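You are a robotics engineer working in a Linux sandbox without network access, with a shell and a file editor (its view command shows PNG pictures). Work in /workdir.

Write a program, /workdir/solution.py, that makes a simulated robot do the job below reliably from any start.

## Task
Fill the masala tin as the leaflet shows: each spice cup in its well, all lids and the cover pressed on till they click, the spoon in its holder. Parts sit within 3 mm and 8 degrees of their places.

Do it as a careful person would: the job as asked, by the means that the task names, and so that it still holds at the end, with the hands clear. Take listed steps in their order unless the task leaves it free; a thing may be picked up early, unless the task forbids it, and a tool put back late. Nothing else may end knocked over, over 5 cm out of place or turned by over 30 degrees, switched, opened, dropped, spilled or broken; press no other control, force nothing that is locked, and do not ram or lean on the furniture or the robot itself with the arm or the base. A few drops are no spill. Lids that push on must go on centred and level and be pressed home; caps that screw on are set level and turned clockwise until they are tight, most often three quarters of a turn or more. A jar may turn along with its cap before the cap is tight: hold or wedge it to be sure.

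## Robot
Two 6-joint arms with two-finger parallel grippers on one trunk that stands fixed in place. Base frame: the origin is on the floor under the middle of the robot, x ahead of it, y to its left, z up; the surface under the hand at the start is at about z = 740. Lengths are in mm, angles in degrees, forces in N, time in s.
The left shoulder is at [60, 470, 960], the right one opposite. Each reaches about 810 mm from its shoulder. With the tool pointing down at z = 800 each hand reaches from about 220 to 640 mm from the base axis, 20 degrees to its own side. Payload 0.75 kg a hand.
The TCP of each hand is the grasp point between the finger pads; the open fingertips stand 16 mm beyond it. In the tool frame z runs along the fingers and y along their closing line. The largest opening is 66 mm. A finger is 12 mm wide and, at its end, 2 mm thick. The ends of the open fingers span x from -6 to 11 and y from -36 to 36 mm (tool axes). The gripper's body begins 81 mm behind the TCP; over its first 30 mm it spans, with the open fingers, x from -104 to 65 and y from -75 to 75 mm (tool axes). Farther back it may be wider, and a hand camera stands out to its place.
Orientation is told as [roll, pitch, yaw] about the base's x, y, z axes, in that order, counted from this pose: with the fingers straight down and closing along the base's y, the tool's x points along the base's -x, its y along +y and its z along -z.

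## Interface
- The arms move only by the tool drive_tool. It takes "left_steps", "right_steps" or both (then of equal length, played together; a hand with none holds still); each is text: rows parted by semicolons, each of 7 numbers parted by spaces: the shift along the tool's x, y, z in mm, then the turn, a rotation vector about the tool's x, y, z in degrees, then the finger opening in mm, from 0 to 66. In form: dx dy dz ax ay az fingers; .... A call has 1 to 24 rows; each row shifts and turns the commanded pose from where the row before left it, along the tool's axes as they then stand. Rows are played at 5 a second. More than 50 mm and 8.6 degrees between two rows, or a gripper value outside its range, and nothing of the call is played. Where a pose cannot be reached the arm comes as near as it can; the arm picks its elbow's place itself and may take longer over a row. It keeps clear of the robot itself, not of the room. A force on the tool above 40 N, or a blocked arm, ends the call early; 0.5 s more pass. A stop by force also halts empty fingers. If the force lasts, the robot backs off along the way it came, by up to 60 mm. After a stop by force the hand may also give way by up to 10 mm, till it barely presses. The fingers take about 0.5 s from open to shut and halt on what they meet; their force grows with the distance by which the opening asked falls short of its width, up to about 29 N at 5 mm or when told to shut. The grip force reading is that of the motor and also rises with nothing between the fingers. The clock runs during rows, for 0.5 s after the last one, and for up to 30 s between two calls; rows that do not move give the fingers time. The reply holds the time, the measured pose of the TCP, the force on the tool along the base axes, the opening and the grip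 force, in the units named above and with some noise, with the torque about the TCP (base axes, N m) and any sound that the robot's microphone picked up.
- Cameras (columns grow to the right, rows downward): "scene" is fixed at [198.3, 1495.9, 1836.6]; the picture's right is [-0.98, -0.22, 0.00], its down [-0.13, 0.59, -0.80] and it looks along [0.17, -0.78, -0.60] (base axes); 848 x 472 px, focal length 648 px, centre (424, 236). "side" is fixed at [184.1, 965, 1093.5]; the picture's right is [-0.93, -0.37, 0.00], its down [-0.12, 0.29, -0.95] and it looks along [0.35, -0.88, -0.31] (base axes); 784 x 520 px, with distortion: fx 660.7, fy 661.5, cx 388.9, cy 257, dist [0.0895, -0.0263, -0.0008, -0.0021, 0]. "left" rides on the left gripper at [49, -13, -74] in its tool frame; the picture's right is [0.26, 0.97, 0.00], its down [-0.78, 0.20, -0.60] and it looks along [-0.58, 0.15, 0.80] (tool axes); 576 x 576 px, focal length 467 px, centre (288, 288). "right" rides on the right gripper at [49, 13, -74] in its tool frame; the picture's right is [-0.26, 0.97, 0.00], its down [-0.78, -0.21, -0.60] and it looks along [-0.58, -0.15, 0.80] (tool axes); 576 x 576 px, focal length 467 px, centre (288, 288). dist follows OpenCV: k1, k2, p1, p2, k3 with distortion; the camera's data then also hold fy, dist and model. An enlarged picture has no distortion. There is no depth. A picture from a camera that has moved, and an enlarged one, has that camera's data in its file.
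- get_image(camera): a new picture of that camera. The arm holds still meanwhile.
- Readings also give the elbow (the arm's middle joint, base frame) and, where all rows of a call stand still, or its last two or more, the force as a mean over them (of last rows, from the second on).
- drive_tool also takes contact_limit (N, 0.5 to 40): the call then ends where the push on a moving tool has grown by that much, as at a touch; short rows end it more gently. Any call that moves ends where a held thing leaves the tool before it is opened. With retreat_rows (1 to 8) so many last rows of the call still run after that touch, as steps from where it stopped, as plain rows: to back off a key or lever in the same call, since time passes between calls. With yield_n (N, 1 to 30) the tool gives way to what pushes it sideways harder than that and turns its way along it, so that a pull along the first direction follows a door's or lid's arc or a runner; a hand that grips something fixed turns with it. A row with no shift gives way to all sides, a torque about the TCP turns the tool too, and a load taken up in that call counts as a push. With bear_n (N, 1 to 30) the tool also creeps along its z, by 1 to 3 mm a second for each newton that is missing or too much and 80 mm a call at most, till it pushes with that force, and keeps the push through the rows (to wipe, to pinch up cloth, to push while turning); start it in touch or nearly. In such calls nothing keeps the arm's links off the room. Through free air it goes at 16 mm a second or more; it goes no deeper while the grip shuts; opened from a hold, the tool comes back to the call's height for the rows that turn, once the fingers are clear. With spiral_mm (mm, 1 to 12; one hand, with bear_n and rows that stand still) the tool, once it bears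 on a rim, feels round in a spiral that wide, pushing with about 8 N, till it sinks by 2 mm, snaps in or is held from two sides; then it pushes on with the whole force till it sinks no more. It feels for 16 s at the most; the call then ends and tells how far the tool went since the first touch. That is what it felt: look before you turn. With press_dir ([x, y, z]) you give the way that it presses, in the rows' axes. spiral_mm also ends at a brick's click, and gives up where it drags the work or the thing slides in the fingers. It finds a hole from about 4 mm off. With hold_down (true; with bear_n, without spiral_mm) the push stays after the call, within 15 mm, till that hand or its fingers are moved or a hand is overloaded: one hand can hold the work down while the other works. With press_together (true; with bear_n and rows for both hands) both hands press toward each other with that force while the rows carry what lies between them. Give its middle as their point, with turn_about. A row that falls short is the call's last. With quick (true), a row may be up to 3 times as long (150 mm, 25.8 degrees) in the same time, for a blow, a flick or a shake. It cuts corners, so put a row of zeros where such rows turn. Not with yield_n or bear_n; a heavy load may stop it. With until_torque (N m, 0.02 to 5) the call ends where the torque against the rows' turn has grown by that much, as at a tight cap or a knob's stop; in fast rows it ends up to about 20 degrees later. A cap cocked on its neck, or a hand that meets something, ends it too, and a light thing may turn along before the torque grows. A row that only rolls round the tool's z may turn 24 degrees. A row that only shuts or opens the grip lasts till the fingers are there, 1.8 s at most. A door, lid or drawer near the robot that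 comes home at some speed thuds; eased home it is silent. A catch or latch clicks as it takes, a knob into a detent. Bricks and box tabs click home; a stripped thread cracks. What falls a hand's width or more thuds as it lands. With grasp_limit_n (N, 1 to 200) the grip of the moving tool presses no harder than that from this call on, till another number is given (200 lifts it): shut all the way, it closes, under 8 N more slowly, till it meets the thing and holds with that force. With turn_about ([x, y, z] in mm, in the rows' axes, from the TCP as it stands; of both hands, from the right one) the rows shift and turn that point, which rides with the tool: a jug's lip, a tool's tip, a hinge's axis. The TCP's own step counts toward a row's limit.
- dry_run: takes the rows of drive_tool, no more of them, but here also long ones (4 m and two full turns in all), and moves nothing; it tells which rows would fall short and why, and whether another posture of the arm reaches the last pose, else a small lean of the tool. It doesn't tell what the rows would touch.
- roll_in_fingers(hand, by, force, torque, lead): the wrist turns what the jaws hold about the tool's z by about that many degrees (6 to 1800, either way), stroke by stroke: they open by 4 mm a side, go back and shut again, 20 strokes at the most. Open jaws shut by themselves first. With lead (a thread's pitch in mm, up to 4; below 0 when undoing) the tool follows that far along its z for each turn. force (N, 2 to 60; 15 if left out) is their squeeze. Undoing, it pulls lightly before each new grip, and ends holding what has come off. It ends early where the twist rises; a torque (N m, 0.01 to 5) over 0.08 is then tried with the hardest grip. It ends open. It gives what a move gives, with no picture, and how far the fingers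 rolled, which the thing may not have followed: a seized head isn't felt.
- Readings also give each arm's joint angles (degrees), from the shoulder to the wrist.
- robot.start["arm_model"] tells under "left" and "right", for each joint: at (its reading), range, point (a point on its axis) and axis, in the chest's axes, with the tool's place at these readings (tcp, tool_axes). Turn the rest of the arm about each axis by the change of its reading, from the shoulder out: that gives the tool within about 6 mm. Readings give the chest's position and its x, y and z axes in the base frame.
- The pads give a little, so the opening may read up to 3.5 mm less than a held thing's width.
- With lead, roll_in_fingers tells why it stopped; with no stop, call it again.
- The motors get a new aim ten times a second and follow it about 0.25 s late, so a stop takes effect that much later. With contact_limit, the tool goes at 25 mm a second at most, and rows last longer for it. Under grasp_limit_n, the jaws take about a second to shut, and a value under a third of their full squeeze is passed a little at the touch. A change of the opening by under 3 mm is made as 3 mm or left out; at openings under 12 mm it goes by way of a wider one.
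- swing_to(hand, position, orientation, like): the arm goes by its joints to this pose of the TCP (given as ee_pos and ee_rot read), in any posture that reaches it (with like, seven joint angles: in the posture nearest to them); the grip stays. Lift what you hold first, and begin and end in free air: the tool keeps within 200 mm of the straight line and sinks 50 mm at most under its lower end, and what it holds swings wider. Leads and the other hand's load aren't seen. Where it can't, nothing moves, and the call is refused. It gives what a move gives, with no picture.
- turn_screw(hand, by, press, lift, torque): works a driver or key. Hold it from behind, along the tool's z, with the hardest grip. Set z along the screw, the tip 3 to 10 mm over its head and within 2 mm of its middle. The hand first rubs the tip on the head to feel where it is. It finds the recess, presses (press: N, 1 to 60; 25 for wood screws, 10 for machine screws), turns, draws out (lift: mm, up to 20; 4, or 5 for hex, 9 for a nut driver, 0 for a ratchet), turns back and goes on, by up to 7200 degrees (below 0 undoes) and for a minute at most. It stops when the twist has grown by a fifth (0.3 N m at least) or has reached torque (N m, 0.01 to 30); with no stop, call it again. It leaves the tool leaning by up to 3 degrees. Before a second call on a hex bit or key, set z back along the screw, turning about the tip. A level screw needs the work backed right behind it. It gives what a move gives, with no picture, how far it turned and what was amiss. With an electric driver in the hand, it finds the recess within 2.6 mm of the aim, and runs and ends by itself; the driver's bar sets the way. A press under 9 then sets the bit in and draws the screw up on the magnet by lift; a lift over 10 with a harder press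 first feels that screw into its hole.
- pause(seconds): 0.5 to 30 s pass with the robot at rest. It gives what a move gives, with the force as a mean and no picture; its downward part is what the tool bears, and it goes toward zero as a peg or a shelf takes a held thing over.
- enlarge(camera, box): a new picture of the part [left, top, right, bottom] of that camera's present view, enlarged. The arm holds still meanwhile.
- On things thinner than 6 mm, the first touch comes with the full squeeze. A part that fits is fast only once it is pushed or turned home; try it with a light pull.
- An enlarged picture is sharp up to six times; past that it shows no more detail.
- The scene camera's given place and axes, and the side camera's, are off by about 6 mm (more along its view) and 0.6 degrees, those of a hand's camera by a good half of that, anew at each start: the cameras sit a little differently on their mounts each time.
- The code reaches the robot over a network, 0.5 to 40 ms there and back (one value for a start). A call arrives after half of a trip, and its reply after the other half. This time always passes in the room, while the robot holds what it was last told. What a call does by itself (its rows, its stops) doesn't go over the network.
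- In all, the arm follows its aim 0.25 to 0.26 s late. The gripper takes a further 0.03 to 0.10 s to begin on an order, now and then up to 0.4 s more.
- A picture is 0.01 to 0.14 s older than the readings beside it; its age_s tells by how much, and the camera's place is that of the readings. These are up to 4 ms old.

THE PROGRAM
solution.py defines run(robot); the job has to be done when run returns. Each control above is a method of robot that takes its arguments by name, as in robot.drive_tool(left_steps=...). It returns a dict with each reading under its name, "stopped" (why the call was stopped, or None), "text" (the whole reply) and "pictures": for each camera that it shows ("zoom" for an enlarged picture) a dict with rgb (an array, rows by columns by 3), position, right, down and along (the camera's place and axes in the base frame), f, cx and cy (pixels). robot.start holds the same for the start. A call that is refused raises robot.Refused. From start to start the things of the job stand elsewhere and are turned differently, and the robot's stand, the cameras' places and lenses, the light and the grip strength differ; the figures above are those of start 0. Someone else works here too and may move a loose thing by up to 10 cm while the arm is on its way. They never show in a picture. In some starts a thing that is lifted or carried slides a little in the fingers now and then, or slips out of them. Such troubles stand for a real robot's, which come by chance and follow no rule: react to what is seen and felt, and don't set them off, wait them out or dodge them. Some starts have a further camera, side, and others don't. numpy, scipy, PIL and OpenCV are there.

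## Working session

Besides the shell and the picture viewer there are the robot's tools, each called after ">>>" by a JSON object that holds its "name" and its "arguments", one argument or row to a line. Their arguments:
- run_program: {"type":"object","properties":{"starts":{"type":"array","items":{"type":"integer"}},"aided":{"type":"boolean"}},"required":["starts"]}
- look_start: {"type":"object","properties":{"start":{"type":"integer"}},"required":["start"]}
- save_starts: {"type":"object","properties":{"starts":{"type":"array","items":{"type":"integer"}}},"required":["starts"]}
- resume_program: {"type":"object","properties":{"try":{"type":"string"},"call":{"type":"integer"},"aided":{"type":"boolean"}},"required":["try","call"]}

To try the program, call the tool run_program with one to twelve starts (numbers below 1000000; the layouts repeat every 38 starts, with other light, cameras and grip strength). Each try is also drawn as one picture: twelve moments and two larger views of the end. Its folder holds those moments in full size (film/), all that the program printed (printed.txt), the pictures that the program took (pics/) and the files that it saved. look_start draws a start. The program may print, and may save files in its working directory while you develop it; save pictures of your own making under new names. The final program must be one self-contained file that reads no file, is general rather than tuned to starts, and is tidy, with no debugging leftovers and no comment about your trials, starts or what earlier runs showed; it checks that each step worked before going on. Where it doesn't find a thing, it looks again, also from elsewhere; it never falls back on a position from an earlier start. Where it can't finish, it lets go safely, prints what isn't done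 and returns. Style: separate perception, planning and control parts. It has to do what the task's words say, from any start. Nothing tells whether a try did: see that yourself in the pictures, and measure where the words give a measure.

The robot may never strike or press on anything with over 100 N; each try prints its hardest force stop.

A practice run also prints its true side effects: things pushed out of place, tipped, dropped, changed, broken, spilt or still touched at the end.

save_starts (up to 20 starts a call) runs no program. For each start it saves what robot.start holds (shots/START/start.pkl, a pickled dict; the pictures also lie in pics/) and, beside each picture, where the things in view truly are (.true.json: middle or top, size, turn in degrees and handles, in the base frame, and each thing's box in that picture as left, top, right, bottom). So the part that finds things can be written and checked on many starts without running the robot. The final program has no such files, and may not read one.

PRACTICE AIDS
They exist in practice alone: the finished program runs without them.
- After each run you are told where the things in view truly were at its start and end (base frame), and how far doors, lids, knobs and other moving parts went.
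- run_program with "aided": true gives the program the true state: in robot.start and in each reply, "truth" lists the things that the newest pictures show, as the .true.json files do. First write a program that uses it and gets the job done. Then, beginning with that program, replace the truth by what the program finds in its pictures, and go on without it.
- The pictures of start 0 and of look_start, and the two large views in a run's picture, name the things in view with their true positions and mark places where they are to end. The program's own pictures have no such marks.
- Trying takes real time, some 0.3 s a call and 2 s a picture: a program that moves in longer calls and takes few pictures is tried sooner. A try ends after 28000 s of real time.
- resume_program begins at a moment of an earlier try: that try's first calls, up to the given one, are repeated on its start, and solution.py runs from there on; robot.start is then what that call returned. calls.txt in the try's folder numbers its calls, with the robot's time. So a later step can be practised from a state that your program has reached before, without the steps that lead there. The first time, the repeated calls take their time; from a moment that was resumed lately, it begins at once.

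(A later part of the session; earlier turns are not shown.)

>>> {"name": "run_program", "arguments": {
  "starts": [253,291,329,367,274,312,350,290,328,270,264,265],
  "aided": true
}}

```text
start 253: the program ran to its end; ended at 930 s after 678 calls; force stops 0; side effects: none; picture: runs/036_start253/film.png
truly, at the start (base frame, mm): round spice tin middle [590.0, -47.0, 772.0], turned 89.0 degrees; cardamom cup middle [526.0, 262.0, 766.0], turned -96.0 degrees; turmeric cup middle [408.0, 142.0, 766.0], turned 123.0 degrees; chilli cup middle [597.0, 350.0, 766.0], turned -90.0 degrees; rock salt cup middle [478.0, 357.0, 766.0], turned -169.0 degrees; mustard seed cup middle [514.0, 119.0, 763.0], turned -82.0 degrees; rose petal cup middle [398.0, 382.0, 766.0], turned -100.0 degrees; cumin cup middle [495.0, 450.0, 758.0], turned 43.0 degrees; brass spice spoon middle [681.0, 180.0, 787.0], turned -90.0 degrees; clear cup lid middle [597.0, 265.0, 759.0], turned 90.0 degrees; clear cup lid middle [597.0, 180.0, 759.0], turned 90.0 degrees; clear cup lid middle [726.0, 365.0, 758.0], turned 74.0 degrees; clear cup lid middle [693.0, 282.0, 759.0], turned -107.0 degrees; clear cup lid middle [436.0, -242.0, 759.0], turned -29.0 degrees; clear cup lid middle [413.0, -398.0, 759.0], turned 157.0 degrees; clear cup lid middle [431.0, -482.0, 755.0], turned -49.0 degrees
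truly, at the end (base frame, mm): round spice tin middle [440.0, -3.0, 772.0], turned 82.0 degrees; cardamom cup middle [439.0, -15.0, 762.0], turned -29.0 degrees; turmeric cup middle [415.0, 41.0, 762.0], turned 4.0 degrees; chilli cup middle [378.0, -7.0, 762.0], turned 141.0 degrees; rock salt cup middle [401.0, -64.0, 762.0], turned -156.0 degrees; mustard seed cup middle [461.0, -73.0, 762.0], turned -42.0 degrees; rose petal cup middle [500.0, -24.0, 762.0], turned 42.0 degrees; cumin cup middle [477.0, 32.0, 762.0], turned -152.0 degrees; brass spice spoon middle [455.0, 99.0, 787.0], turned 82.0 degrees; clear cup lid middle [477.0, 32.0, 785.0], turned 13.0 degrees; clear cup lid middle [439.0, -15.0, 785.0], turned 68.0 degrees; clear cup lid middle [416.0, 41.0, 786.0], turned 117.0 degrees; clear cup lid middle [500.0, -24.0, 785.0], turned -137.0 degrees; clear cup lid middle [378.0, -7.0, 785.0], turned -39.0 degrees; clear cup lid middle [401.0, -64.0, 785.0], turned -160.0 degrees; clear cup lid middle [461.0, -73.0, 785.0], turned 143.0 degrees
setback: the left arm was stopped: stopped in row 6 (left hand): the held thing left the tool; the commanded pose is now the measured one
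setback: the lid is no longer under the hand
setback: the lid did not click
setback: the spoon is not home
The tin is filled and closed.

start 291: the program ran to its end; ended at 746 s after 554 calls; force stops 0; side effects: none; picture: runs/036_start291/film.png
truly, at the start (base frame, mm): round spice tin middle [590.0, -47.0, 772.0], turned 89.0 degrees; cardamom cup middle [526.0, 262.0, 766.0], turned -96.0 degrees; turmeric cup middle [408.0, 142.0, 766.0], turned 123.0 degrees; chilli cup middle [597.0, 350.0, 766.0], turned -90.0 degrees; rock salt cup middle [478.0, 357.0, 766.0], turned -169.0 degrees; mustard seed cup middle [514.0, 119.0, 763.0], turned -82.0 degrees; rose petal cup middle [398.0, 382.0, 766.0], turned -100.0 degrees; cumin cup middle [495.0, 450.0, 758.0], turned 43.0 degrees; brass spice spoon middle [681.0, 180.0, 787.0], turned -90.0 degrees; clear cup lid middle [597.0, 265.0, 759.0], turned 90.0 degrees; clear cup lid middle [597.0, 180.0, 759.0], turned 90.0 degrees; clear cup lid middle [726.0, 365.0, 758.0], turned 74.0 degrees; clear cup lid middle [693.0, 282.0, 759.0], turned -107.0 degrees; clear cup lid middle [436.0, -242.0, 759.0], turned -29.0 degrees; clear cup lid middle [413.0, -398.0, 759.0], turned 157.0 degrees; clear cup lid middle [431.0, -482.0, 755.0], turned -49.0 degrees
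truly, at the end (base frame, mm): round spice tin middle [447.0, -1.0, 772.0], turned 78.0 degrees; cardamom cup middle [444.0, -14.0, 762.0], turned -78.0 degrees; turmeric cup middle [424.0, 44.0, 762.0], turned 73.0 degrees; chilli cup middle [384.0, -2.0, 762.0], turned 56.0 degrees; rock salt cup middle [403.0, -60.0, 762.0], turned 4.0 degrees; mustard seed cup middle [463.0, -73.0, 762.0], turned -47.0 degrees; rose petal cup middle [504.0, -26.0, 762.0], turned 34.0 degrees; cumin cup middle [485.0, 33.0, 762.0], turned -154.0 degrees; brass spice spoon middle [468.0, 100.0, 787.0], turned 78.0 degrees; clear cup lid middle [424.0, 44.0, 785.0], turned 88.0 degrees; clear cup lid middle [444.0, -14.0, 785.0], turned 58.0 degrees; clear cup lid middle [504.0, -26.0, 785.0], turned -26.0 degrees; clear cup lid middle [485.0, 33.0, 785.0], turned -91.0 degrees; clear cup lid middle [384.0, -2.0, 785.0], turned -42.0 degrees; clear cup lid middle [403.0, -60.0, 785.0], turned -167.0 degrees; clear cup lid middle [463.0, -73.0, 785.0], turned 156.0 degrees
setback: the spoon is not home
The tin is filled and closed.

start 329: the program ran to its end; ended at 743 s after 579 calls; force stops 0; side effects: none; picture: runs/036_start329/film.png
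truly, at the start (base frame, mm): round spice tin middle [590.0, -47.0, 772.0], turned 89.0 degrees; cardamom cup middle [526.0, 262.0, 766.0], turned -96.0 degrees; turmeric cup middle [408.0, 142.0, 766.0], turned 123.0 degrees; chilli cup middle [597.0, 350.0, 766.0], turned -90.0 degrees; rock salt cup middle [478.0, 357.0, 766.0], turned -169.0 degrees; mustard seed cup middle [514.0, 119.0, 763.0], turned -82.0 degrees; rose petal cup middle [398.0, 382.0, 766.0], turned -100.0 degrees; cumin cup middle [495.0, 450.0, 758.0], turned 43.0 degrees; brass spice spoon middle [681.0, 180.0, 787.0], turned -90.0 degrees; clear cup lid middle [597.0, 265.0, 759.0], turned 90.0 degrees; clear cup lid middle [597.0, 180.0, 759.0], turned 90.0 degrees; clear cup lid middle [726.0, 365.0, 758.0], turned 74.0 degrees; clear cup lid middle [693.0, 282.0, 759.0], turned -107.0 degrees; clear cup lid middle [436.0, -242.0, 759.0], turned -29.0 degrees; clear cup lid middle [413.0, -398.0, 759.0], turned 157.0 degrees; clear cup lid middle [431.0, -482.0, 755.0], turned -49.0 degrees
truly, at the end (base frame, mm): round spice tin middle [437.0, 0.0, 772.0], turned 83.0 degrees; cardamom cup middle [436.0, -13.0, 762.0], turned -117.0 degrees; turmeric cup middle [411.0, 43.0, 762.0], turned 81.0 degrees; chilli cup middle [375.0, -5.0, 762.0], turned 134.0 degrees; rock salt cup middle [400.0, -62.0, 762.0], turned -179.0 degrees; mustard seed cup middle [460.0, -70.0, 762.0], turned 3.0 degrees; rose petal cup middle [497.0, -20.0, 762.0], turned 116.0 degrees; cumin cup middle [473.0, 36.0, 762.0], turned -142.0 degrees; brass spice spoon middle [450.0, 102.0, 787.0], turned 83.0 degrees; clear cup lid middle [436.0, -13.0, 785.0], turned 34.0 degrees; clear cup lid middle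 [473.0, 36.0, 785.0], turned 82.0 degrees; clear cup lid middle [411.0, 43.0, 785.0], turned 97.0 degrees; clear cup lid middle [497.0, -20.0, 785.0], turned -140.0 degrees; clear cup lid middle [375.0, -5.0, 785.0], turned -38.0 degrees; clear cup lid middle [400.0, -62.0, 785.0], turned -122.0 degrees; clear cup lid middle [460.0, -70.0, 785.0], turned 165.0 degrees
setback: the spoon is not home
The tin is filled and closed.

start 367: the program ran to its end; ended at 782 s after 600 calls; force stops 0; side effects: none; picture: runs/036_start367/film.png
truly, at the start (base frame, mm): round spice tin middle [590.0, -47.0, 772.0], turned 89.0 degrees; cardamom cup middle [526.0, 262.0, 766.0], turned -96.0 degrees; turmeric cup middle [408.0, 142.0, 766.0], turned 123.0 degrees; chilli cup middle [597.0, 350.0, 766.0], turned -90.0 degrees; rock salt cup middle [478.0, 357.0, 766.0], turned -169.0 degrees; mustard seed cup middle [514.0, 119.0, 763.0], turned -82.0 degrees; rose petal cup middle [398.0, 382.0, 766.0], turned -100.0 degrees; cumin cup middle [495.0, 450.0, 758.0], turned 43.0 degrees; brass spice spoon middle [681.0, 180.0, 787.0], turned -90.0 degrees; clear cup lid middle [597.0, 265.0, 759.0], turned 90.0 degrees; clear cup lid middle [597.0, 180.0, 759.0], turned 90.0 degrees; clear cup lid middle [726.0, 365.0, 758.0], turned 74.0 degrees; clear cup lid middle [693.0, 282.0, 759.0], turned -107.0 degrees; clear cup lid middle [436.0, -242.0, 759.0], turned -29.0 degrees; clear cup lid middle [413.0, -398.0, 759.0], turned 157.0 degrees; clear cup lid middle [431.0, -482.0, 755.0], turned -49.0 degrees
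truly, at the end (base frame, mm): round spice tin middle [439.0, 11.0, 772.0], turned 83.0 degrees; cardamom cup middle [438.0, -2.0, 762.0], turned -99.0 degrees; turmeric cup middle [414.0, 55.0, 762.0], turned -126.0 degrees; chilli cup middle [377.0, 5.0, 762.0], turned -178.0 degrees; rock salt cup middle [401.0, -51.0, 762.0], turned -18.0 degrees; mustard seed cup middle [462.0, -59.0, 762.0], turned -29.0 degrees; rose petal cup middle [499.0, -10.0, 762.0], turned 142.0 degrees; cumin cup middle [475.0, 47.0, 762.0], turned -18.0 degrees; brass spice spoon middle [452.0, 114.0, 787.0], turned 83.0 degrees; clear cup lid middle [414.0, 55.0, 785.0], turned 94.0 degrees; clear cup lid middle [438.0, -2.0, 785.0], turned 60.0 degrees; clear cup lid middle [499.0, -10.0, 785.0], turned 73.0 degrees; clear cup lid middle [475.0, 47.0, 785.0], turned -87.0 degrees; clear cup lid middle [462.0, -59.0, 785.0], turned -46.0 degrees; clear cup lid middle [401.0, -51.0, 785.0], turned -159.0 degrees; clear cup lid middle [377.0, 5.0, 785.0], turned 26.0 degrees
setback: the lid is no longer under the hand
setback: the spoon is not home
The tin is filled and closed.

start 274: the program ran to its end; ended at 764 s after 573 calls; force stops 0; side effects: none; picture: runs/036_start274/film.png
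truly, at the start (base frame, mm): round spice tin middle [547.0, -105.0, 772.0], turned -179.0 degrees; cardamom cup middle [421.0, 295.0, 766.0], turned 102.0 degrees; turmeric cup middle [379.0, 130.0, 766.0], turned -90.0 degrees; chilli cup middle [558.0, 276.0, 766.0], turned 174.0 degrees; rock salt cup middle [636.0, 390.0, 758.0], turned -177.0 degrees; mustard seed cup middle [461.0, 147.0, 766.0], turned -168.0 degrees; rose petal cup middle [379.0, 215.0, 766.0], turned -90.0 degrees; cumin cup middle [530.0, 391.0, 758.0], turned -155.0 degrees; brass spice spoon middle [631.0, 130.0, 787.0], turned -90.0 degrees; clear cup lid middle [376.0, 388.0, 751.0], turned 10.0 degrees; clear cup lid middle [547.0, 130.0, 759.0], turned 90.0 degrees; clear cup lid middle [631.0, 300.0, 759.0], turned 90.0 degrees; clear cup lid middle [631.0, 215.0, 759.0], turned 90.0 degrees; clear cup lid middle [357.0, -270.0, 759.0], turned -23.0 degrees; clear cup lid middle [361.0, -388.0, 759.0], turned 157.0 degrees; clear cup lid middle [364.0, -479.0, 759.0], turned -153.0 degrees
truly, at the end (base frame, mm): round spice tin middle [385.0, -31.0, 772.0], turned -179.0 degrees; cardamom cup middle [399.0, -31.0, 762.0], turned 119.0 degrees; turmeric cup middle [345.0, -63.0, 762.0], turned 16.0 degrees; chilli cup middle [398.0, -92.0, 762.0], turned -1.0 degrees; rock salt cup middle [452.0, -61.0, 762.0], turned -148.0 degrees; mustard seed cup middle [451.0, 0.0, 762.0], turned 117.0 degrees; rose petal cup middle [398.0, 31.0, 762.0], turned -119.0 degrees; cumin cup middle [345.0, 0.0, 762.0], turned 139.0 degrees; brass spice spoon middle [282.0, -32.0, 787.0], turned -180.0 degrees; clear cup lid middle [398.0, 31.0, 785.0], turned -102.0 degrees; clear cup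 lid middle [399.0, -31.0, 785.0], turned 50.0 degrees; clear cup lid middle [345.0, 0.0, 785.0], turned 76.0 degrees; clear cup lid middle [451.0, 0.0, 785.0], turned 82.0 degrees; clear cup lid middle [345.0, -63.0, 785.0], turned -30.0 degrees; clear cup lid middle [398.0, -92.0, 785.0], turned -141.0 degrees; clear cup lid middle [452.0, -61.0, 785.0], turned -24.0 degrees
setback: the rose petal cup is no longer under the hand
setback: the spoon is not home
The tin is filled and closed.

start 312: the program ran to its end; ended at 736 s after 542 calls; force stops 0; side effects: none; picture: runs/036_start312/film.png
truly, at the start (base frame, mm): round spice tin middle [547.0, -104.0, 772.0], turned -179.0 degrees; cardamom cup middle [421.0, 295.0, 766.0], turned 102.0 degrees; turmeric cup middle [379.0, 130.0, 766.0], turned -90.0 degrees; chilli cup middle [558.0, 276.0, 766.0], turned 174.0 degrees; rock salt cup middle [636.0, 390.0, 758.0], turned -177.0 degrees; mustard seed cup middle [461.0, 147.0, 766.0], turned -168.0 degrees; rose petal cup middle [379.0, 215.0, 766.0], turned -90.0 degrees; cumin cup middle [530.0, 391.0, 758.0], turned -155.0 degrees; brass spice spoon middle [631.0, 130.0, 787.0], turned -90.0 degrees; clear cup lid middle [376.0, 388.0, 751.0], turned 10.0 degrees; clear cup lid middle [547.0, 130.0, 759.0], turned 90.0 degrees; clear cup lid middle [631.0, 300.0, 759.0], turned 90.0 degrees; clear cup lid middle [631.0, 215.0, 759.0], turned 90.0 degrees; clear cup lid middle [357.0, -269.0, 759.0], turned -23.0 degrees; clear cup lid middle [361.0, -388.0, 759.0], turned 157.0 degrees; clear cup lid middle [364.0, -479.0, 759.0], turned -153.0 degrees
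truly, at the end (base frame, mm): round spice tin middle [383.0, -24.0, 772.0], turned 180.0 degrees; cardamom cup middle [396.0, -24.0, 762.0], turned 117.0 degrees; turmeric cup middle [342.0, -55.0, 762.0], turned 17.0 degrees; chilli cup middle [396.0, -85.0, 762.0], turned 48.0 degrees; rock salt cup middle [449.0, -54.0, 762.0], turned -153.0 degrees; mustard seed cup middle [448.0, 7.0, 762.0], turned 82.0 degrees; rose petal cup middle [396.0, 37.0, 762.0], turned -173.0 degrees; cumin cup middle [342.0, 8.0, 762.0], turned 110.0 degrees; brass spice spoon middle [280.0, -23.0, 787.0], turned 180.0 degrees; clear cup lid middle [396.0, 37.0, 785.0], turned -70.0 degrees; clear cup lid middle [342.0, 8.0, 785.0], turned 88.0 degrees; clear cup lid middle [396.0, -24.0, 785.0], turned 54.0 degrees; clear cup lid middle [448.0, 7.0, 785.0], turned 90.0 degrees; clear cup lid middle [342.0, -55.0, 785.0], turned -31.0 degrees; clear cup lid middle [396.0, -85.0, 785.0], turned -123.0 degrees; clear cup lid middle [449.0, -54.0, 785.0], turned -23.0 degrees
setback: the spoon is not home
The tin is filled and closed.

start 350: the program ran to its end; ended at 742 s after 560 calls; force stops 0; side effects: none; picture: runs/036_start350/film.png
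truly, at the start (base frame, mm): round spice tin middle [547.0, -105.0, 772.0], turned -179.0 degrees; cardamom cup middle [421.0, 295.0, 766.0], turned 102.0 degrees; turmeric cup middle [379.0, 130.0, 766.0], turned -90.0 degrees; chilli cup middle [558.0, 276.0, 766.0], turned 174.0 degrees; rock salt cup middle [636.0, 390.0, 758.0], turned -177.0 degrees; mustard seed cup middle [461.0, 147.0, 766.0], turned -168.0 degrees; rose petal cup middle [379.0, 215.0, 766.0], turned -90.0 degrees; cumin cup middle [530.0, 391.0, 758.0], turned -155.0 degrees; brass spice spoon middle [631.0, 130.0, 787.0], turned -90.0 degrees; clear cup lid middle [376.0, 388.0, 751.0], turned 10.0 degrees; clear cup lid middle [547.0, 130.0, 759.0], turned 90.0 degrees; clear cup lid middle [631.0, 300.0, 759.0], turned 90.0 degrees; clear cup lid middle [631.0, 215.0, 759.0], turned 90.0 degrees; clear cup lid middle [357.0, -270.0, 759.0], turned -23.0 degrees; clear cup lid middle [361.0, -388.0, 759.0], turned 157.0 degrees; clear cup lid middle [364.0, -479.0, 759.0], turned -153.0 degrees
truly, at the end (base frame, mm): round spice tin middle [380.0, -28.0, 772.0], turned -179.0 degrees; cardamom cup middle [393.0, -28.0, 762.0], turned 101.0 degrees; turmeric cup middle [341.0, -60.0, 762.0], turned 17.0 degrees; chilli cup middle [395.0, -88.0, 762.0], turned 65.0 degrees; rock salt cup middle [447.0, -58.0, 762.0], turned -172.0 degrees; mustard seed cup middle [446.0, 5.0, 762.0], turned 119.0 degrees; rose petal cup middle [392.0, 35.0, 762.0], turned -144.0 degrees; cumin cup middle [339.0, 1.0, 762.0], turned 122.0 degrees; brass spice spoon middle [277.0, -30.0, 787.0], turned -179.0 degrees; clear cup lid middle [392.0, 35.0, 785.0], turned -75.0 degrees; clear cup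 lid middle [393.0, -28.0, 785.0], turned 69.0 degrees; clear cup lid middle [339.0, 1.0, 785.0], turned 71.0 degrees; clear cup lid middle [446.0, 5.0, 785.0], turned 91.0 degrees; clear cup lid middle [341.0, -60.0, 785.0], turned -30.0 degrees; clear cup lid middle [395.0, -88.0, 785.0], turned -128.0 degrees; clear cup lid middle [447.0, -58.0, 785.0], turned -24.0 degrees
setback: the spoon is not home
The tin is filled and closed.

start 290: the program ran to its end; ended at 941 s after 627 calls; force stops 0; side effects: none; picture: runs/036_start290/film.png
truly, at the start (base frame, mm): round spice tin middle [501.0, -150.0, 772.0], turned -175.0 degrees; cardamom cup middle [458.0, 166.0, 766.0], turned -89.0 degrees; turmeric cup middle [319.0, 42.0, 766.0], turned -58.0 degrees; chilli cup middle [497.0, 250.0, 766.0], turned -90.0 degrees; rock salt cup middle [319.0, 308.0, 763.0], turned -163.0 degrees; mustard seed cup middle [413.0, 80.0, 766.0], turned -90.0 degrees; rose petal cup middle [315.0, 188.0, 766.0], turned -3.0 degrees; cumin cup middle [413.0, 250.0, 766.0], turned -90.0 degrees; brass spice spoon middle [581.0, 80.0, 787.0], turned -90.0 degrees; clear cup lid middle [528.0, 354.0, 751.0], turned -38.0 degrees; clear cup lid middle [487.0, 31.0, 758.0], turned -171.0 degrees; clear cup lid middle [583.0, 218.0, 759.0], turned -88.0 degrees; clear cup lid middle [638.0, 136.0, 755.0], turned -18.0 degrees; clear cup lid middle [315.0, -307.0, 759.0], turned 108.0 degrees; clear cup lid middle [324.0, -403.0, 759.0], turned -179.0 degrees; clear cup lid middle [306.0, -549.0, 759.0], turned -72.0 degrees
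truly, at the end (base frame, mm): round spice tin middle [338.0, -75.0, 772.0], turned -177.0 degrees; cardamom cup middle [351.0, -75.0, 762.0], turned -81.0 degrees; turmeric cup middle [300.0, -107.0, 762.0], turned -168.0 degrees; chilli cup middle [354.0, -136.0, 762.0], turned 127.0 degrees; rock salt cup middle [407.0, -102.0, 762.0], turned 51.0 degrees; mustard seed cup middle [404.0, -41.0, 762.0], turned -159.0 degrees; rose petal cup middle [348.0, -12.0, 762.0], turned -103.0 degrees; cumin cup middle [297.0, -45.0, 762.0], turned -110.0 degrees; brass spice spoon middle [235.0, -79.0, 787.0], turned -178.0 degrees; clear cup lid middle [348.0, -12.0, 785.0], turned -122.0 degrees; clear cup lid middle [351.0, -75.0, 785.0], turned -117.0 degrees; clear cup lid middle [404.0, -41.0, 785.0], turned -157.0 degrees; clear cup lid middle [407.0, -102.0, 785.0], turned -72.0 degrees; clear cup lid middle [300.0, -107.0, 785.0], turned 102.0 degrees; clear cup lid middle [354.0, -136.0, 785.0], turned -102.0 degrees; clear cup lid middle [297.0, -45.0, 785.0], turned -81.0 degrees
setback: the left arm was stopped: stopped in row 5 (left hand): the held thing left the tool; the commanded pose is now the measured one
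setback: the right arm was stopped: stopped in row 3 (right hand): the held thing left the tool; the commanded pose is now the measured one
setback: the spoon is not home
The tin is filled and closed.

start 328: the program ran to its end; ended at 763 s after 569 calls; force stops 0; side effects: none; picture: runs/036_start328/film.png
truly, at the start (base frame, mm): round spice tin middle [501.0, -150.0, 772.0], turned -175.0 degrees; cardamom cup middle [458.0, 166.0, 766.0], turned -89.0 degrees; turmeric cup middle [319.0, 42.0, 766.0], turned -58.0 degrees; chilli cup middle [497.0, 250.0, 766.0], turned -90.0 degrees; rock salt cup middle [319.0, 308.0, 763.0], turned -163.0 degrees; mustard seed cup middle [413.0, 80.0, 766.0], turned -90.0 degrees; rose petal cup middle [315.0, 188.0, 766.0], turned -3.0 degrees; cumin cup middle [413.0, 250.0, 766.0], turned -90.0 degrees; brass spice spoon middle [581.0, 80.0, 787.0], turned -90.0 degrees; clear cup lid middle [528.0, 354.0, 751.0], turned -38.0 degrees; clear cup lid middle [487.0, 31.0, 758.0], turned -171.0 degrees; clear cup lid middle [583.0, 218.0, 759.0], turned -88.0 degrees; clear cup lid middle [638.0, 136.0, 755.0], turned -18.0 degrees; clear cup lid middle [315.0, -307.0, 759.0], turned 108.0 degrees; clear cup lid middle [324.0, -403.0, 759.0], turned -179.0 degrees; clear cup lid middle [306.0, -549.0, 759.0], turned -72.0 degrees
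truly, at the end (base frame, mm): round spice tin middle [339.0, -74.0, 772.0], turned -178.0 degrees; cardamom cup middle [353.0, -75.0, 762.0], turned -86.0 degrees; turmeric cup middle [299.0, -107.0, 762.0], turned -163.0 degrees; chilli cup middle [354.0, -136.0, 762.0], turned 127.0 degrees; rock salt cup middle [407.0, -104.0, 762.0], turned 50.0 degrees; mustard seed cup middle [405.0, -42.0, 762.0], turned -175.0 degrees; rose petal cup middle [350.0, -12.0, 762.0], turned -102.0 degrees; cumin cup middle [298.0, -44.0, 762.0], turned -98.0 degrees; brass spice spoon middle [236.0, -77.0, 787.0], turned -179.0 degrees; clear cup lid middle [350.0, -12.0, 785.0], turned -118.0 degrees; clear cup lid middle [354.0, -136.0, 785.0], turned 2.0 degrees; clear cup lid middle [353.0, -75.0, 785.0], turned -167.0 degrees; clear cup lid middle [407.0, -104.0, 785.0], turned -70.0 degrees; clear cup lid middle [299.0, -107.0, 785.0], turned 106.0 degrees; clear cup lid middle [405.0, -42.0, 785.0], turned -5.0 degrees; clear cup lid middle [298.0, -44.0, 785.0], turned -77.0 degrees
setback: the spoon is not home
The tin is filled and closed.

start 270: the program ran to its end; ended at 715 s after 532 calls; force stops 0; side effects: none; picture: runs/036_start270/film.png
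truly, at the start (base frame, mm): round spice tin middle [572.0, 44.0, 772.0], turned -88.0 degrees; cardamom cup middle [513.0, 365.0, 766.0], turned -90.0 degrees; turmeric cup middle [429.0, 238.0, 766.0], turned -91.0 degrees; chilli cup middle [524.0, 548.0, 758.0], turned 153.0 degrees; rock salt cup middle [437.0, 502.0, 765.0], turned 107.0 degrees; mustard seed cup middle [513.0, 280.0, 766.0], turned -90.0 degrees; rose petal cup middle [429.0, 365.0, 766.0], turned -90.0 degrees; cumin cup middle [658.0, 550.0, 758.0], turned 9.0 degrees; brass spice spoon middle [681.0, 280.0, 787.0], turned -90.0 degrees; clear cup lid middle [525.0, 442.0, 759.0], turned 10.0 degrees; clear cup lid middle [605.0, 263.0, 759.0], turned 89.0 degrees; clear cup lid middle [630.0, 448.0, 759.0], turned -91.0 degrees; clear cup lid middle [657.0, 365.0, 759.0], turned 60.0 degrees; clear cup lid middle [445.0, -152.0, 759.0], turned 74.0 degrees; clear cup lid middle [431.0, -234.0, 759.0], turned 93.0 degrees; clear cup lid middle [401.0, -316.0, 759.0], turned 121.0 degrees
truly, at the end (base frame, mm): round spice tin middle [445.0, 34.0, 772.0], turned -83.0 degrees; cardamom cup middle [444.0, 47.0, 762.0], turned -122.0 degrees; turmeric cup middle [481.0, -3.0, 762.0], turned 174.0 degrees; chilli cup middle [505.0, 53.0, 762.0], turned 43.0 degrees; rock salt cup middle [468.0, 104.0, 762.0], turned -120.0 degrees; mustard seed cup middle [407.0, 97.0, 762.0], turned 171.0 degrees; rose petal cup middle [383.0, 40.0, 762.0], turned -111.0 degrees; cumin cup middle [420.0, -9.0, 762.0], turned -80.0 degrees; brass spice spoon middle [457.0, -69.0, 787.0], turned -83.0 degrees; clear cup lid middle [468.0, 104.0, 785.0], turned -28.0 degrees; clear cup lid middle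 [444.0, 47.0, 785.0], turned 39.0 degrees; clear cup lid middle [407.0, 97.0, 785.0], turned -65.0 degrees; clear cup lid middle [505.0, 53.0, 785.0], turned 41.0 degrees; clear cup lid middle [383.0, 40.0, 785.0], turned -20.0 degrees; clear cup lid middle [420.0, -9.0, 785.0], turned 9.0 degrees; clear cup lid middle [481.0, -3.0, 785.0], turned -58.0 degrees
setback: the spoon is not home
The tin is filled and closed.

start 264: the program ran to its end; ended at 705 s after 528 calls; force stops 0; side effects: none; picture: runs/036_start264/film.png
truly, at the start (base frame, mm): round spice tin middle [484.0, 10.0, 772.0], turned -89.0 degrees; cardamom cup middle [422.0, 442.0, 766.0], turned -81.0 degrees; turmeric cup middle [329.0, 230.0, 766.0], turned -90.0 degrees; chilli cup middle [326.0, 504.0, 758.0], turned -82.0 degrees; rock salt cup middle [597.0, 466.0, 762.0], turned -73.0 degrees; mustard seed cup middle [410.0, 219.0, 766.0], turned 102.0 degrees; rose petal cup middle [329.0, 315.0, 766.0], turned -90.0 degrees; cumin cup middle [505.0, 432.0, 766.0], turned -11.0 degrees; brass spice spoon middle [581.0, 230.0, 787.0], turned -90.0 degrees; clear cup lid middle [497.0, 315.0, 759.0], turned 90.0 degrees; clear cup lid middle [527.0, 180.0, 758.0], turned -13.0 degrees; clear cup lid middle [633.0, 369.0, 756.0], turned -25.0 degrees; clear cup lid middle [693.0, 258.0, 751.0], turned 7.0 degrees; clear cup lid middle [457.0, -150.0, 759.0], turned -179.0 degrees; clear cup lid middle [329.0, -275.0, 759.0], turned 90.0 degrees; clear cup lid middle [287.0, -422.0, 755.0], turned 44.0 degrees
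truly, at the end (base frame, mm): round spice tin middle [353.0, 14.0, 772.0], turned -88.0 degrees; cardamom cup middle [352.0, 26.0, 762.0], turned 177.0 degrees; turmeric cup middle [385.0, -26.0, 762.0], turned 8.0 degrees; chilli cup middle [414.0, 28.0, 762.0], turned 87.0 degrees; rock salt cup middle [381.0, 82.0, 762.0], turned 100.0 degrees; mustard seed cup middle [319.0, 79.0, 762.0], turned -62.0 degrees; rose petal cup middle [291.0, 25.0, 762.0], turned -69.0 degrees; cumin cup middle [323.0, -27.0, 762.0], turned -1.0 degrees; brass spice spoon middle [356.0, -90.0, 787.0], turned -88.0 degrees; clear cup lid middle [319.0, 79.0, 785.0], turned 15.0 degrees; clear cup lid middle [352.0, 26.0, 785.0], turned -59.0 degrees; clear cup lid middle [381.0, 82.0, 785.0], turned -2.0 degrees; clear cup lid middle [414.0, 28.0, 785.0], turned 66.0 degrees; clear cup lid middle [323.0, -27.0, 785.0], turned 178.0 degrees; clear cup lid middle [291.0, 25.0, 785.0], turned 58.0 degrees; clear cup lid middle [385.0, -26.0, 785.0], turned 155.0 degrees
The tin is filled and closed.

start 265: the program ran to its end; ended at 681 s after 507 calls; force stops 0; side effects: none; picture: runs/036_start265/film.png
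truly, at the start (base frame, mm): round spice tin middle [445.0, 4.0, 772.0], turned -172.0 degrees; cardamom cup middle [362.0, 501.0, 758.0], turned -54.0 degrees; turmeric cup middle [298.0, 173.0, 763.0], turned -114.0 degrees; chilli cup middle [497.0, 400.0, 766.0], turned -90.0 degrees; rock salt cup middle [395.0, 409.0, 766.0], turned 3.0 degrees; mustard seed cup middle [388.0, 177.0, 764.0], turned 53.0 degrees; rose petal cup middle [528.0, 498.0, 758.0], turned 12.0 degrees; cumin cup middle [367.0, 314.0, 766.0], turned -59.0 degrees; brass spice spoon middle [581.0, 230.0, 787.0], turned -90.0 degrees; clear cup lid middle [497.0, 315.0, 759.0], turned 90.0 degrees; clear cup lid middle [497.0, 230.0, 759.0], turned 90.0 degrees; clear cup lid middle [581.0, 400.0, 759.0], turned 90.0 degrees; clear cup lid middle [678.0, 341.0, 751.0], turned -9.0 degrees; clear cup lid middle [349.0, -171.0, 759.0], turned 99.0 degrees; clear cup lid middle [316.0, -318.0, 759.0], turned -33.0 degrees; clear cup lid middle [317.0, -430.0, 757.0], turned 26.0 degrees
truly, at the end (base frame, mm): round spice tin middle [333.0, 21.0, 772.0], turned -172.0 degrees; cardamom cup middle [346.0, 23.0, 762.0], turned -57.0 degrees; turmeric cup middle [298.0, -15.0, 762.0], turned -158.0 degrees; chilli cup middle [355.0, -38.0, 762.0], turned 65.0 degrees; rock salt cup middle [403.0, 1.0, 762.0], turned 139.0 degrees; mustard seed cup middle [395.0, 61.0, 762.0], turned 5.0 degrees; rose petal cup middle [337.0, 84.0, 762.0], turned -32.0 degrees; cumin cup middle [289.0, 45.0, 762.0], turned -144.0 degrees; brass spice spoon middle [231.0, 6.0, 787.0], turned -171.0 degrees; clear cup lid middle [337.0, 84.0, 785.0], turned 14.0 degrees; clear cup lid middle [346.0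, 23.0, 785.0], turned 32.0 degrees; clear cup lid middle [395.0, 61.0, 785.0], turned 4.0 degrees; clear cup lid middle [403.0, 1.0, 785.0], turned -51.0 degrees; clear cup lid middle [298.0, -15.0, 785.0], turned 91.0 degrees; clear cup lid middle [355.0, -38.0, 785.0], turned 38.0 degrees; clear cup lid middle [289.0, 45.0, 785.0], turned 53.0 degrees
The tin is filled and closed.
```

```bash
cd /workdir; for d in runs/036_*; do echo -n "$(grep -c -i 'snap' $d/trace.txt) "; done; echo; n=$(grep -n "did not click" runs/036_start253/trace.txt | cut -d: -f1); sed -n "$((n-62)),$((n+42))p" runs/036_start253/trace.txt | cut -c1-200 | sed -E 's/lead \[[^]]*\] //'
```

```text
8 8 8 8 8 8 8 8 8 8 8 8 
  in hand 0.81 0.83 0.6 [-6.41 -0.04 13.01] [-6.51 -0.05 13.11] [-0.38 -0.72 -0.  ]
  sunk [-0.85  1.87  5.51] 0.5
    661.8 l tip [428.   49.6 802. ] F [ 4. -7. -4.] w 13.1 32.7  
    663.3 l tip [425.5  50.  853.9] F [ 3. -8. -4.] w 13.1 33.2  
  view 128 l check_load<hover<set_down<fetch
  in hand 0.8 0.81 0.6 [-6.41 -0.04 13.01] [-6.63 -0.03 13.27] [-0.24 -0.55 -0.  ]
  tin 0.68 0.4 [445.45  -9.52 739.27] 83.6 0.2
  hover 11 [  1.73   0.49 -57.92] 3.9
    665.3 l tip [426.6  49.9 798.2] F [-2.  6.  2.] w 13.1 33.2  
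  view 129 l check_load<hover<set_down<fetch
  in hand 0.85 0.85 0.6 [-6.41 -0.04 13.01] [-6.56 -0.06 13.18] [-0.21 -0.58 -0.  ]
  tin 0.71 0.26 [445.01 -10.01 740.31] 83.3 0.2
  hover 11 [-0.17 -0.03 -0.82] 0.2
    666.9 l tip [427.7  48.6 791.6] F [-4.  8.  8.] w 13.1 32.9  
  lowered [ 1.23 -1.21  5.19] [-3.5  7.7  8.2]
  view 130 l check_load<set_down<fetch<try_to_install
  in hand 0.83 0.84 0.6 [-6.41 -0.04 13.01] [-6.56 -0.05 13.17] [-0.24 -0.59 -0.  ]
  sunk [-0.55  1.65  5.18] 0.4
    668.1 l tip [427.7  49.2 802.2] F [  5. -11.  -5.] w 13.1 33.0  
    669.6 l tip [424.8  49.6 852.8] F [ 2. -4. -3.] w 13.1 32.7  
  view 131 l check_load<hover<set_down<fetch
  in hand 0.84 0.85 0.6 [-6.41 -0.04 13.01] [-6.58 -0.03 13.21] [-0.31 -0.65 -0.  ]
  tin 0.67 0.4 [445.46  -9.5  739.5 ] 83.7 0.2
  hover 11 [  2.55   0.85 -56.58] 4.1
    671.6 l tip [427.3  50.8 796.7] F [-3.  7.  3.] w 13.1 32.8  
  view 132 l check_load<hover<set_down<fetch
  in hand 0.86 0.86 0.6 [-6.41 -0.04 13.01] [-6.58 -0.05 13.22] [-0.14 -0.56 -0.  ]
  tin 0.72 0.26 [444.86 -10.02 740.15] 83.3 0.2
  hover 11 [-1.15 -0.97  0.51] 0.5
    672.7 l tip [426.1  49.8 795.7] F [ 3. -6. -6.] w 13.1 33.2  
    674.2 l tip [427.3  48.6 792.1] F [-2.  7. 10.] w 13.1 33.1  
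  lowered [ 1.03 -1.24  5.88] [-2.2  7.1  9.5]
  view 133 l check_load<set_down<fetch<try_to_install
  in hand 0.83 0.84 0.6 [-6.41 -0.04 13.01] [-6.56 -0.05 13.2 ] [-0.24 -0.62 -0.  ]
  sunk [-0.36  1.59  5.88] 0.3
    675.4 l tip [426.7  49.1 801.8] F [ 3. -8. -5.] w 13.1 32.8  
    676.9 l tip [425.1  49.5 852.8] F [ 4. -8. -4.] w 13.1 32.8  
  view 134 l check_load<hover<set_down<fetch
  in hand 0.8 0.81 0.6 [-6.41 -0.04 13.01] [-6.52 -0.03 13.14] [-0.34 -0.63 -0.  ]
  tin 0.67 0.4 [445.32  -9.36 739.45] 83.6 0.2
  hover 11 [  2.04   1.15 -56.7 ] 4.2
    678.9 l tip [426.6  48.7 795.4] F [-4. 10.  1.] w 13.1 33.4  
  view 135 l check_load<hover<set_down<fetch
  in hand 0.83 0.83 0.6 [-6.41 -0.04 13.01] [-6.49 -0.05 13.1 ] [-0.32 -0.7  -0.  ]
  tin 0.71 0.26 [444.95 -10.13 740.13] 83.3 0.2
  hover 11 [-0.19  1.12  1.77] 0.4
    679.9 l tip [426.6  49.5 798.7] F [  5. -12.  -6.] w 13.1 32.7  
    681.6 l tip [427.5  48.4 791.9] F [ 1. -2.  8.] w 13.1 32.9  
  lowered [ 1.1  -1.3   5.66] [ 1.3 -2.   7.6]
  view 136 l check_load<set_down<fetch<try_to_install
  in hand 0.83 0.83 0.6 [-6.41 -0.04 13.01] [-6.54 -0.05 13.17] [-0.27 -0.61 -0.  ]
  sunk [-0.4   1.68  5.65] 0.7
    682.8 l tip [427.4  49.7 802.2] F [  4. -11.  -6.] w 13.1 33.0  
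    683.9 l tip [424.8  53.3 793.2] F [-1.  1.  7.] w 13.1 33.4  
    685.1 l tip [425.1  52.7 793. ] F [ 1. -2. 18.] w 13.1 33.3  
    686.2 l tip [424.6  51.7 792.3] F [ 0. -0. 22.] w 13.1 32.7  
    687.3 l tip [424.4  50.3 791.7] F [ 2. -8. 26.] w 13.1 32.4  
    688.5 l tip [424.   48.9 791.1] F [ 4. -7. 31.] w 13.1 32.9  
    689.4 l tip [424.3  49.8 792. ] F [ 2. -6. -1.] w 13.1 33.4  
    690.3 l tip [424.3  49.4 792.1] F [ 2. -2. -2.] w 25.9 0.1  
    691.0 l tip [424.3  49.4 792.2] F [ 1. -1. -2.] w 26.2 0.1  
    692.6 l tip [423.6  50.8 822.2] F [ 2. -5. -4.] w 26.2 0.0  
SETBACK the lid did not click
    696.4 l tip [409.1  61.9 870.7] F [ 7. -9. -2.] w 65.9 0.1  
  view 137 l look_at<inspect<fetch<try_to_install
  locate lid (np.float64(0.72), array([419.62,  49.22, 787.75]), np.float64(1.5))
  tin 0.65 0.87 [443.55  -7.89 740.23] 83.1 0.1
confirm lid [0.07 0.07 4.48] 1.5 83.1
pick lid left 0.01 [ 50.29  49.73  59.94   1.34  67.84 -16.35] lean 0 (10.8, 8) True at [419.62  49.22 787.75] 1
    699.1 l tip [419.4  45.8 839.8] F [  9. -11.  -2.] w 40.0 0.0  
    700.2 l tip [419.3  46.1 810.8] F [-1. -1.  2.] w 40.0 0.0  
  view 138 l grip<fetch<try_to_install<persist
  before grip 0.79 1.0 [ 0.25 -0.68 -2.72] 1.6
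    701.2 l tip [420.   47.3 807.1] F [-6.  6.  2.] w 40.0 0.0  
    702.7 l tip [418.   47.7 785.4] F [-6.  6.  4.] w 40.0 0.1  
    703.6 l tip [422.2  45.  789.6] F [-1.  0. -1.] w 40.0 0.1  ['heard: snap']
    704.6 l tip [421.2  46.1 787.6] F [ 5. -7. -1.] w 40.0 0.1  
    705.5 l tip [421.   46.3 787.7] F [-5.  4.  0.] w 13.1 33.2  
    706.2 l tip [421.1  46.2 787.9] F [-4.  4. -0.] w 13.1 32.9  
    707.3 l tip [421.1  46.1 787.3] F [ 3. -4. 15.] w 13.1 32.4  
    708.5 l tip [421.2  45.9 787.2] F [ 2. -4. 20.] w 13.1 33.5  
    709.6 l tip [421.4  45.7 787.1] F [ 3. -3. 26.] w 13.1 32.8  
    710.7 l tip [421.5  45.5 787.1] F [ 2. -3. 32.] w 13.1 32.9  
    711.9 l tip [421.4  45.9 784.9] F [ 4. -5. 34.] w 13.1 33.0  
    712.8 l tip [421.5  46.1 785.7] F [-0. -0.  1.] w 12.8 33.4  
    713.7 l tip [421.7  46.1 786.1] F [-0. -1. -1.] w 25.9 0.1  
    714.4 l tip [421.8  46.1 786.2] F [-1.  0. -1.] w 25.9 0.1  
    716.0 l tip [422.8  45.5 817.1] F [ 2. -2. -4.] w 25.9 0.0  
    717.3 l tip [399.8  64.8 861. ] F [  8. -10.  -2.] w 65.9 0.1  
  view 139 l look_at<inspect<try_to_install<persist
  tin 0.65 0.85 [443.38  -7.56 739.82] 83.0 0.2
  locate lid (np.float64(0.82), array([420.22,  47.79, 782.99]), np.float64(0.2))
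  tin 0.65 0.85 [443.45  -7.6  739.84] 83.0 0.2
confirm lid [-1.64 -0.62  0.07] 0.2 83.0
===== lid 6
tin place [443.45  -7.6  739.84] [450.  12. 740.] 129.08402684523836 131.3455774781719 601.2344755766981 623.0350867988949
    720.2 l tip [537.1 303.6 862.7] F [ 8. -2. -2.] w 65.9 0.1  
  view 140 l look_at<inspect<fetch<try_to_install
  locate lid None
  find lid 1 [512. 249. 758.]
pick lid left 0.05 [ 31.4   46.77  73.35 -10.24  64.31 -59.99] lean 12 (10.8, 8) True at [512.08 248.83 757.58] 1
    723.3 l tip [511.9 247.4 840.9] F [-4.  3.  2.] w 40.0 0.1  
    725.1 l tip [510.4 248.4 779. ] F [-4.  2.  3.] w 40.0 0.2  
  view 141 l grip<fetch<try_to_install<persist
  before grip 0.73 0.9 [ 0.27 -0.83 -0.3 ] 0.3
```

```bash
cd /workdir && cat src/40_control.py
```

```text
# =============================================================================
# Control
# =============================================================================


class Setback(Exception):
    """A step didn't work out; it may be tried again."""


class Arm:
    """Drives one arm in joint space, making up for the play that friction gives each joint."""

    STIFFNESS = np.array([2.2, 4.3, 4.3, 2.2, 2.2, 0.8])  # N m a degree

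    def __init__(self, robot, side):
        self.robot, self.side = robot, side
        self.nominal = ArmModel(side)
        self.read(robot.start)
        camera = inverse(self.nominal.tool(self.joints)) @ camera_pose(robot.start['pictures'][side])
        self.model = ArmModel(side, camera)
        self.bias = np.zeros(6)
        self.opening = 66.0
        self.load = self.held = None  # the thing in the fingers, and its pose in the tool's axes
        self.clicked = False
        self.anchor()

    def read(self, reply):
        self.reply = reply
        axes = Rotation.from_euler('xyz', reply[self.side + '_ee_rot'], degrees=True).as_matrix() @ FINGERS_DOWN
        self.joints = self.nominal.joints(frame(reply[self.side + '_ee_pos'], axes))
        self.width = reply[self.side + '_gripper_width']
        self.force = np.array(reply[self.side + '_wrist_force'])  # DEV

    @property
    def tool(self):
        return self.model.tool(self.joints)

    def look(self):
        reply = self.robot.get_image(camera=self.side)
        view = View(reply['pictures'][self.side], self.joints, self.width, self.model)
        log_view(view, reply)  # DEV
        return view

    def anchor(self):
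        """Rows only add to the commanded pose, which drifts; this sets it outright."""
        aim = self.joints + self.lead(self.joints, 0)
        tool = self.nominal.tool(aim)
        angles = Rotation.from_matrix(tool[:3, :3] @ FINGERS_DOWN).as_euler('xyz', degrees=True)
        try:
            self.read(self.robot.swing_to(hand=self.side, position=at(tool).tolist(), orientation=angles.tolist(),
                                          like=list(self.reply[self.side + '_joint angles'])))
            self.aim = aim
        except self.robot.Refused:
            note('ANCHOR REFUSED')  # DEV
            self.aim = self.joints

    def play(self, aims, opening=None, **options):
        """Sends joint aims as rows."""
        if opening is not None:
            self.opening = float(np.clip(opening, 0, 66))
        poses = [self.nominal.tool(self.aim)]
        for aim in aims:
            last, pose = poses[-1], self.nominal.tool(aim)
            distance, angle = gap(last, pose)
            count = int(max(distance / 49, angle / 8.5)) + 1
            poses += [blend(last, pose, (i + 1) / count) for i in range(count)]
        steps = [inverse(a) @ b for a, b in zip(poses, poses[1:])]
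        rows = [' '.join('%.4f' % v for v in (*at(s), *turn_vector(s[:3, :3]), self.opening)) for s in steps]
        for first in range(0, len(rows), 24):
            reply = self.robot.drive_tool(**{self.side + '_steps': ';'.join(rows[first:first + 24])}, **options)
            self.read(reply)
            trace(self, aims[-1])  # DEV
            self.clicked |= bool(re.search('heard:.*(snap|click)', reply['text']))
            if reply['stopped'] or self.side + ' hand out of reach' in reply['text']:
                self.anchor()
                raise Setback('the %s arm was stopped: %s' % (self.side, reply['stopped'] or 'out of reach'))
        self.aim = aims[-1]

    def lead(self, joints, way):
        """How far the aim has to be ahead of joints that move the given way (-1 to 1)."""
        lever = self.model.jacobian(joints, (10, 0, -130))[2]
        sag = [0, 0.1, -0.3, 0, 0.06, 0] + lever * [0, 0.143, 0.037, 0.23, 0.23, 0]
        friction = [0.16, 0.11, 0.72, 0.18, 0.19, 0.13] + np.abs(lever) * [0, 0.086, -0.08, 0, 0, 0]
        return sag + way * friction + self.bias

    def follow(self, path, opening=None, free=True, **options):
        """Moves through joint positions. After a move in free air the leads are trimmed."""
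        if not np.isfinite(path).all():
            raise Setback('a pose is beyond reach')
        aims, last, way = [], self.joints, np.zeros(6)
        for joints in path:
            way = np.clip(0.5 * way + (joints - last) / 0.15, -1, 1)
            aims.append(joints + self.lead(joints, way))
            last = joints
        self.play(aims, opening, **options)
        if free:
            self.bias = np.clip(self.bias + 0.5 * (path[-1] - self.joints), -0.8, 0.8)

    def line(self, goal, step=15.0, **options):
        """Moves the tool straight to a pose, slowing down at the end."""
        start = self.tool
        distance, angle = gap(start, goal)
        count = int(max(distance / step, angle / 6)) + 1
        parts = [*(np.arange(1, count) / count), 1 - 0.25 / count, 1]
        self.follow(self.model.joints(np.array([blend(start, goal, t) for t in parts])), **options)

    def settle(self, goal, point=(0, 0, 16), within=(1, 1, 2), tries=4):
        """Brings a point of the tool to its place at the goal, moving as few joints as will do."""
        scale, extra = np.r_[within, 1.2, 1.2, 2.5], np.zeros(6)
        for _ in range(tries):
            tool, before = self.tool, self.joints
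            error = np.r_[at(goal, point) - at(tool, point), turn_vector(goal[:3, :3] @ tool[:3, :3].T)] / scale
            if max(norm(error[:2]), abs(error[2]), norm(error[3:])) < 1:
                return
            step = sparse_step(self.model.jacobian(before, point) / scale[:, None], error)
            aim = before + step + self.lead(before, np.sign(step)) + extra
            self.play([(self.aim + 2 * aim) / 3, aim])
            extra += 0.4 * (before + step - self.joints)

    def rise(self, height, **options):
        self.line(self.model.raised(self.tool, height), **options)

    def fingers(self, opening, **options):
        """Opens or shuts the fingers, with the joints slack."""
        self.play([self.leaning(np.zeros(3))] * 2, opening, **options)
        self.play([self.aim])

    def press(self, most, point):
        """Pushes straight down, harder and harder, until something clicks; then eases off."""
        for force in np.linspace(8, most, 5):
            if not self.clicked:
                aim = self.leaning(-UP * force, point)
                self.play([(self.aim + aim) / 2, aim, aim])
        aim = self.leaning(np.zeros(3), point)
        self.play([(self.aim + aim) / 2, aim])

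    def leaning(self, force, point=(0, 0, 16)):
        """The aim at which a point of the tool, held where it is, pushes with a force."""
        torque = np.degrees(self.model.jacobian(self.joints, point)[:3].T @ force) / 1000
        return self.joints + torque / self.STIFFNESS + self.lead(self.joints, np.clip(torque, -1, 1))


def sparse_step(jacobian, error, scatter=0.08):
    """The joint step that mends an error best, given that each joint that moves ends a little off."""
    best, least = None, np.inf
    for chosen in itertools.product((0, 1), repeat=6):
        used = jacobian * chosen
        step = np.linalg.solve(used.T @ used + 0.05 * np.eye(6), used.T @ error)
        cost = np.sum((used @ step - error) ** 2) + np.sum((used * scatter) ** 2) + 0.02 * sum(chosen)
        if any(chosen) and cost < least:
            best, least = step, cost
    return best
```

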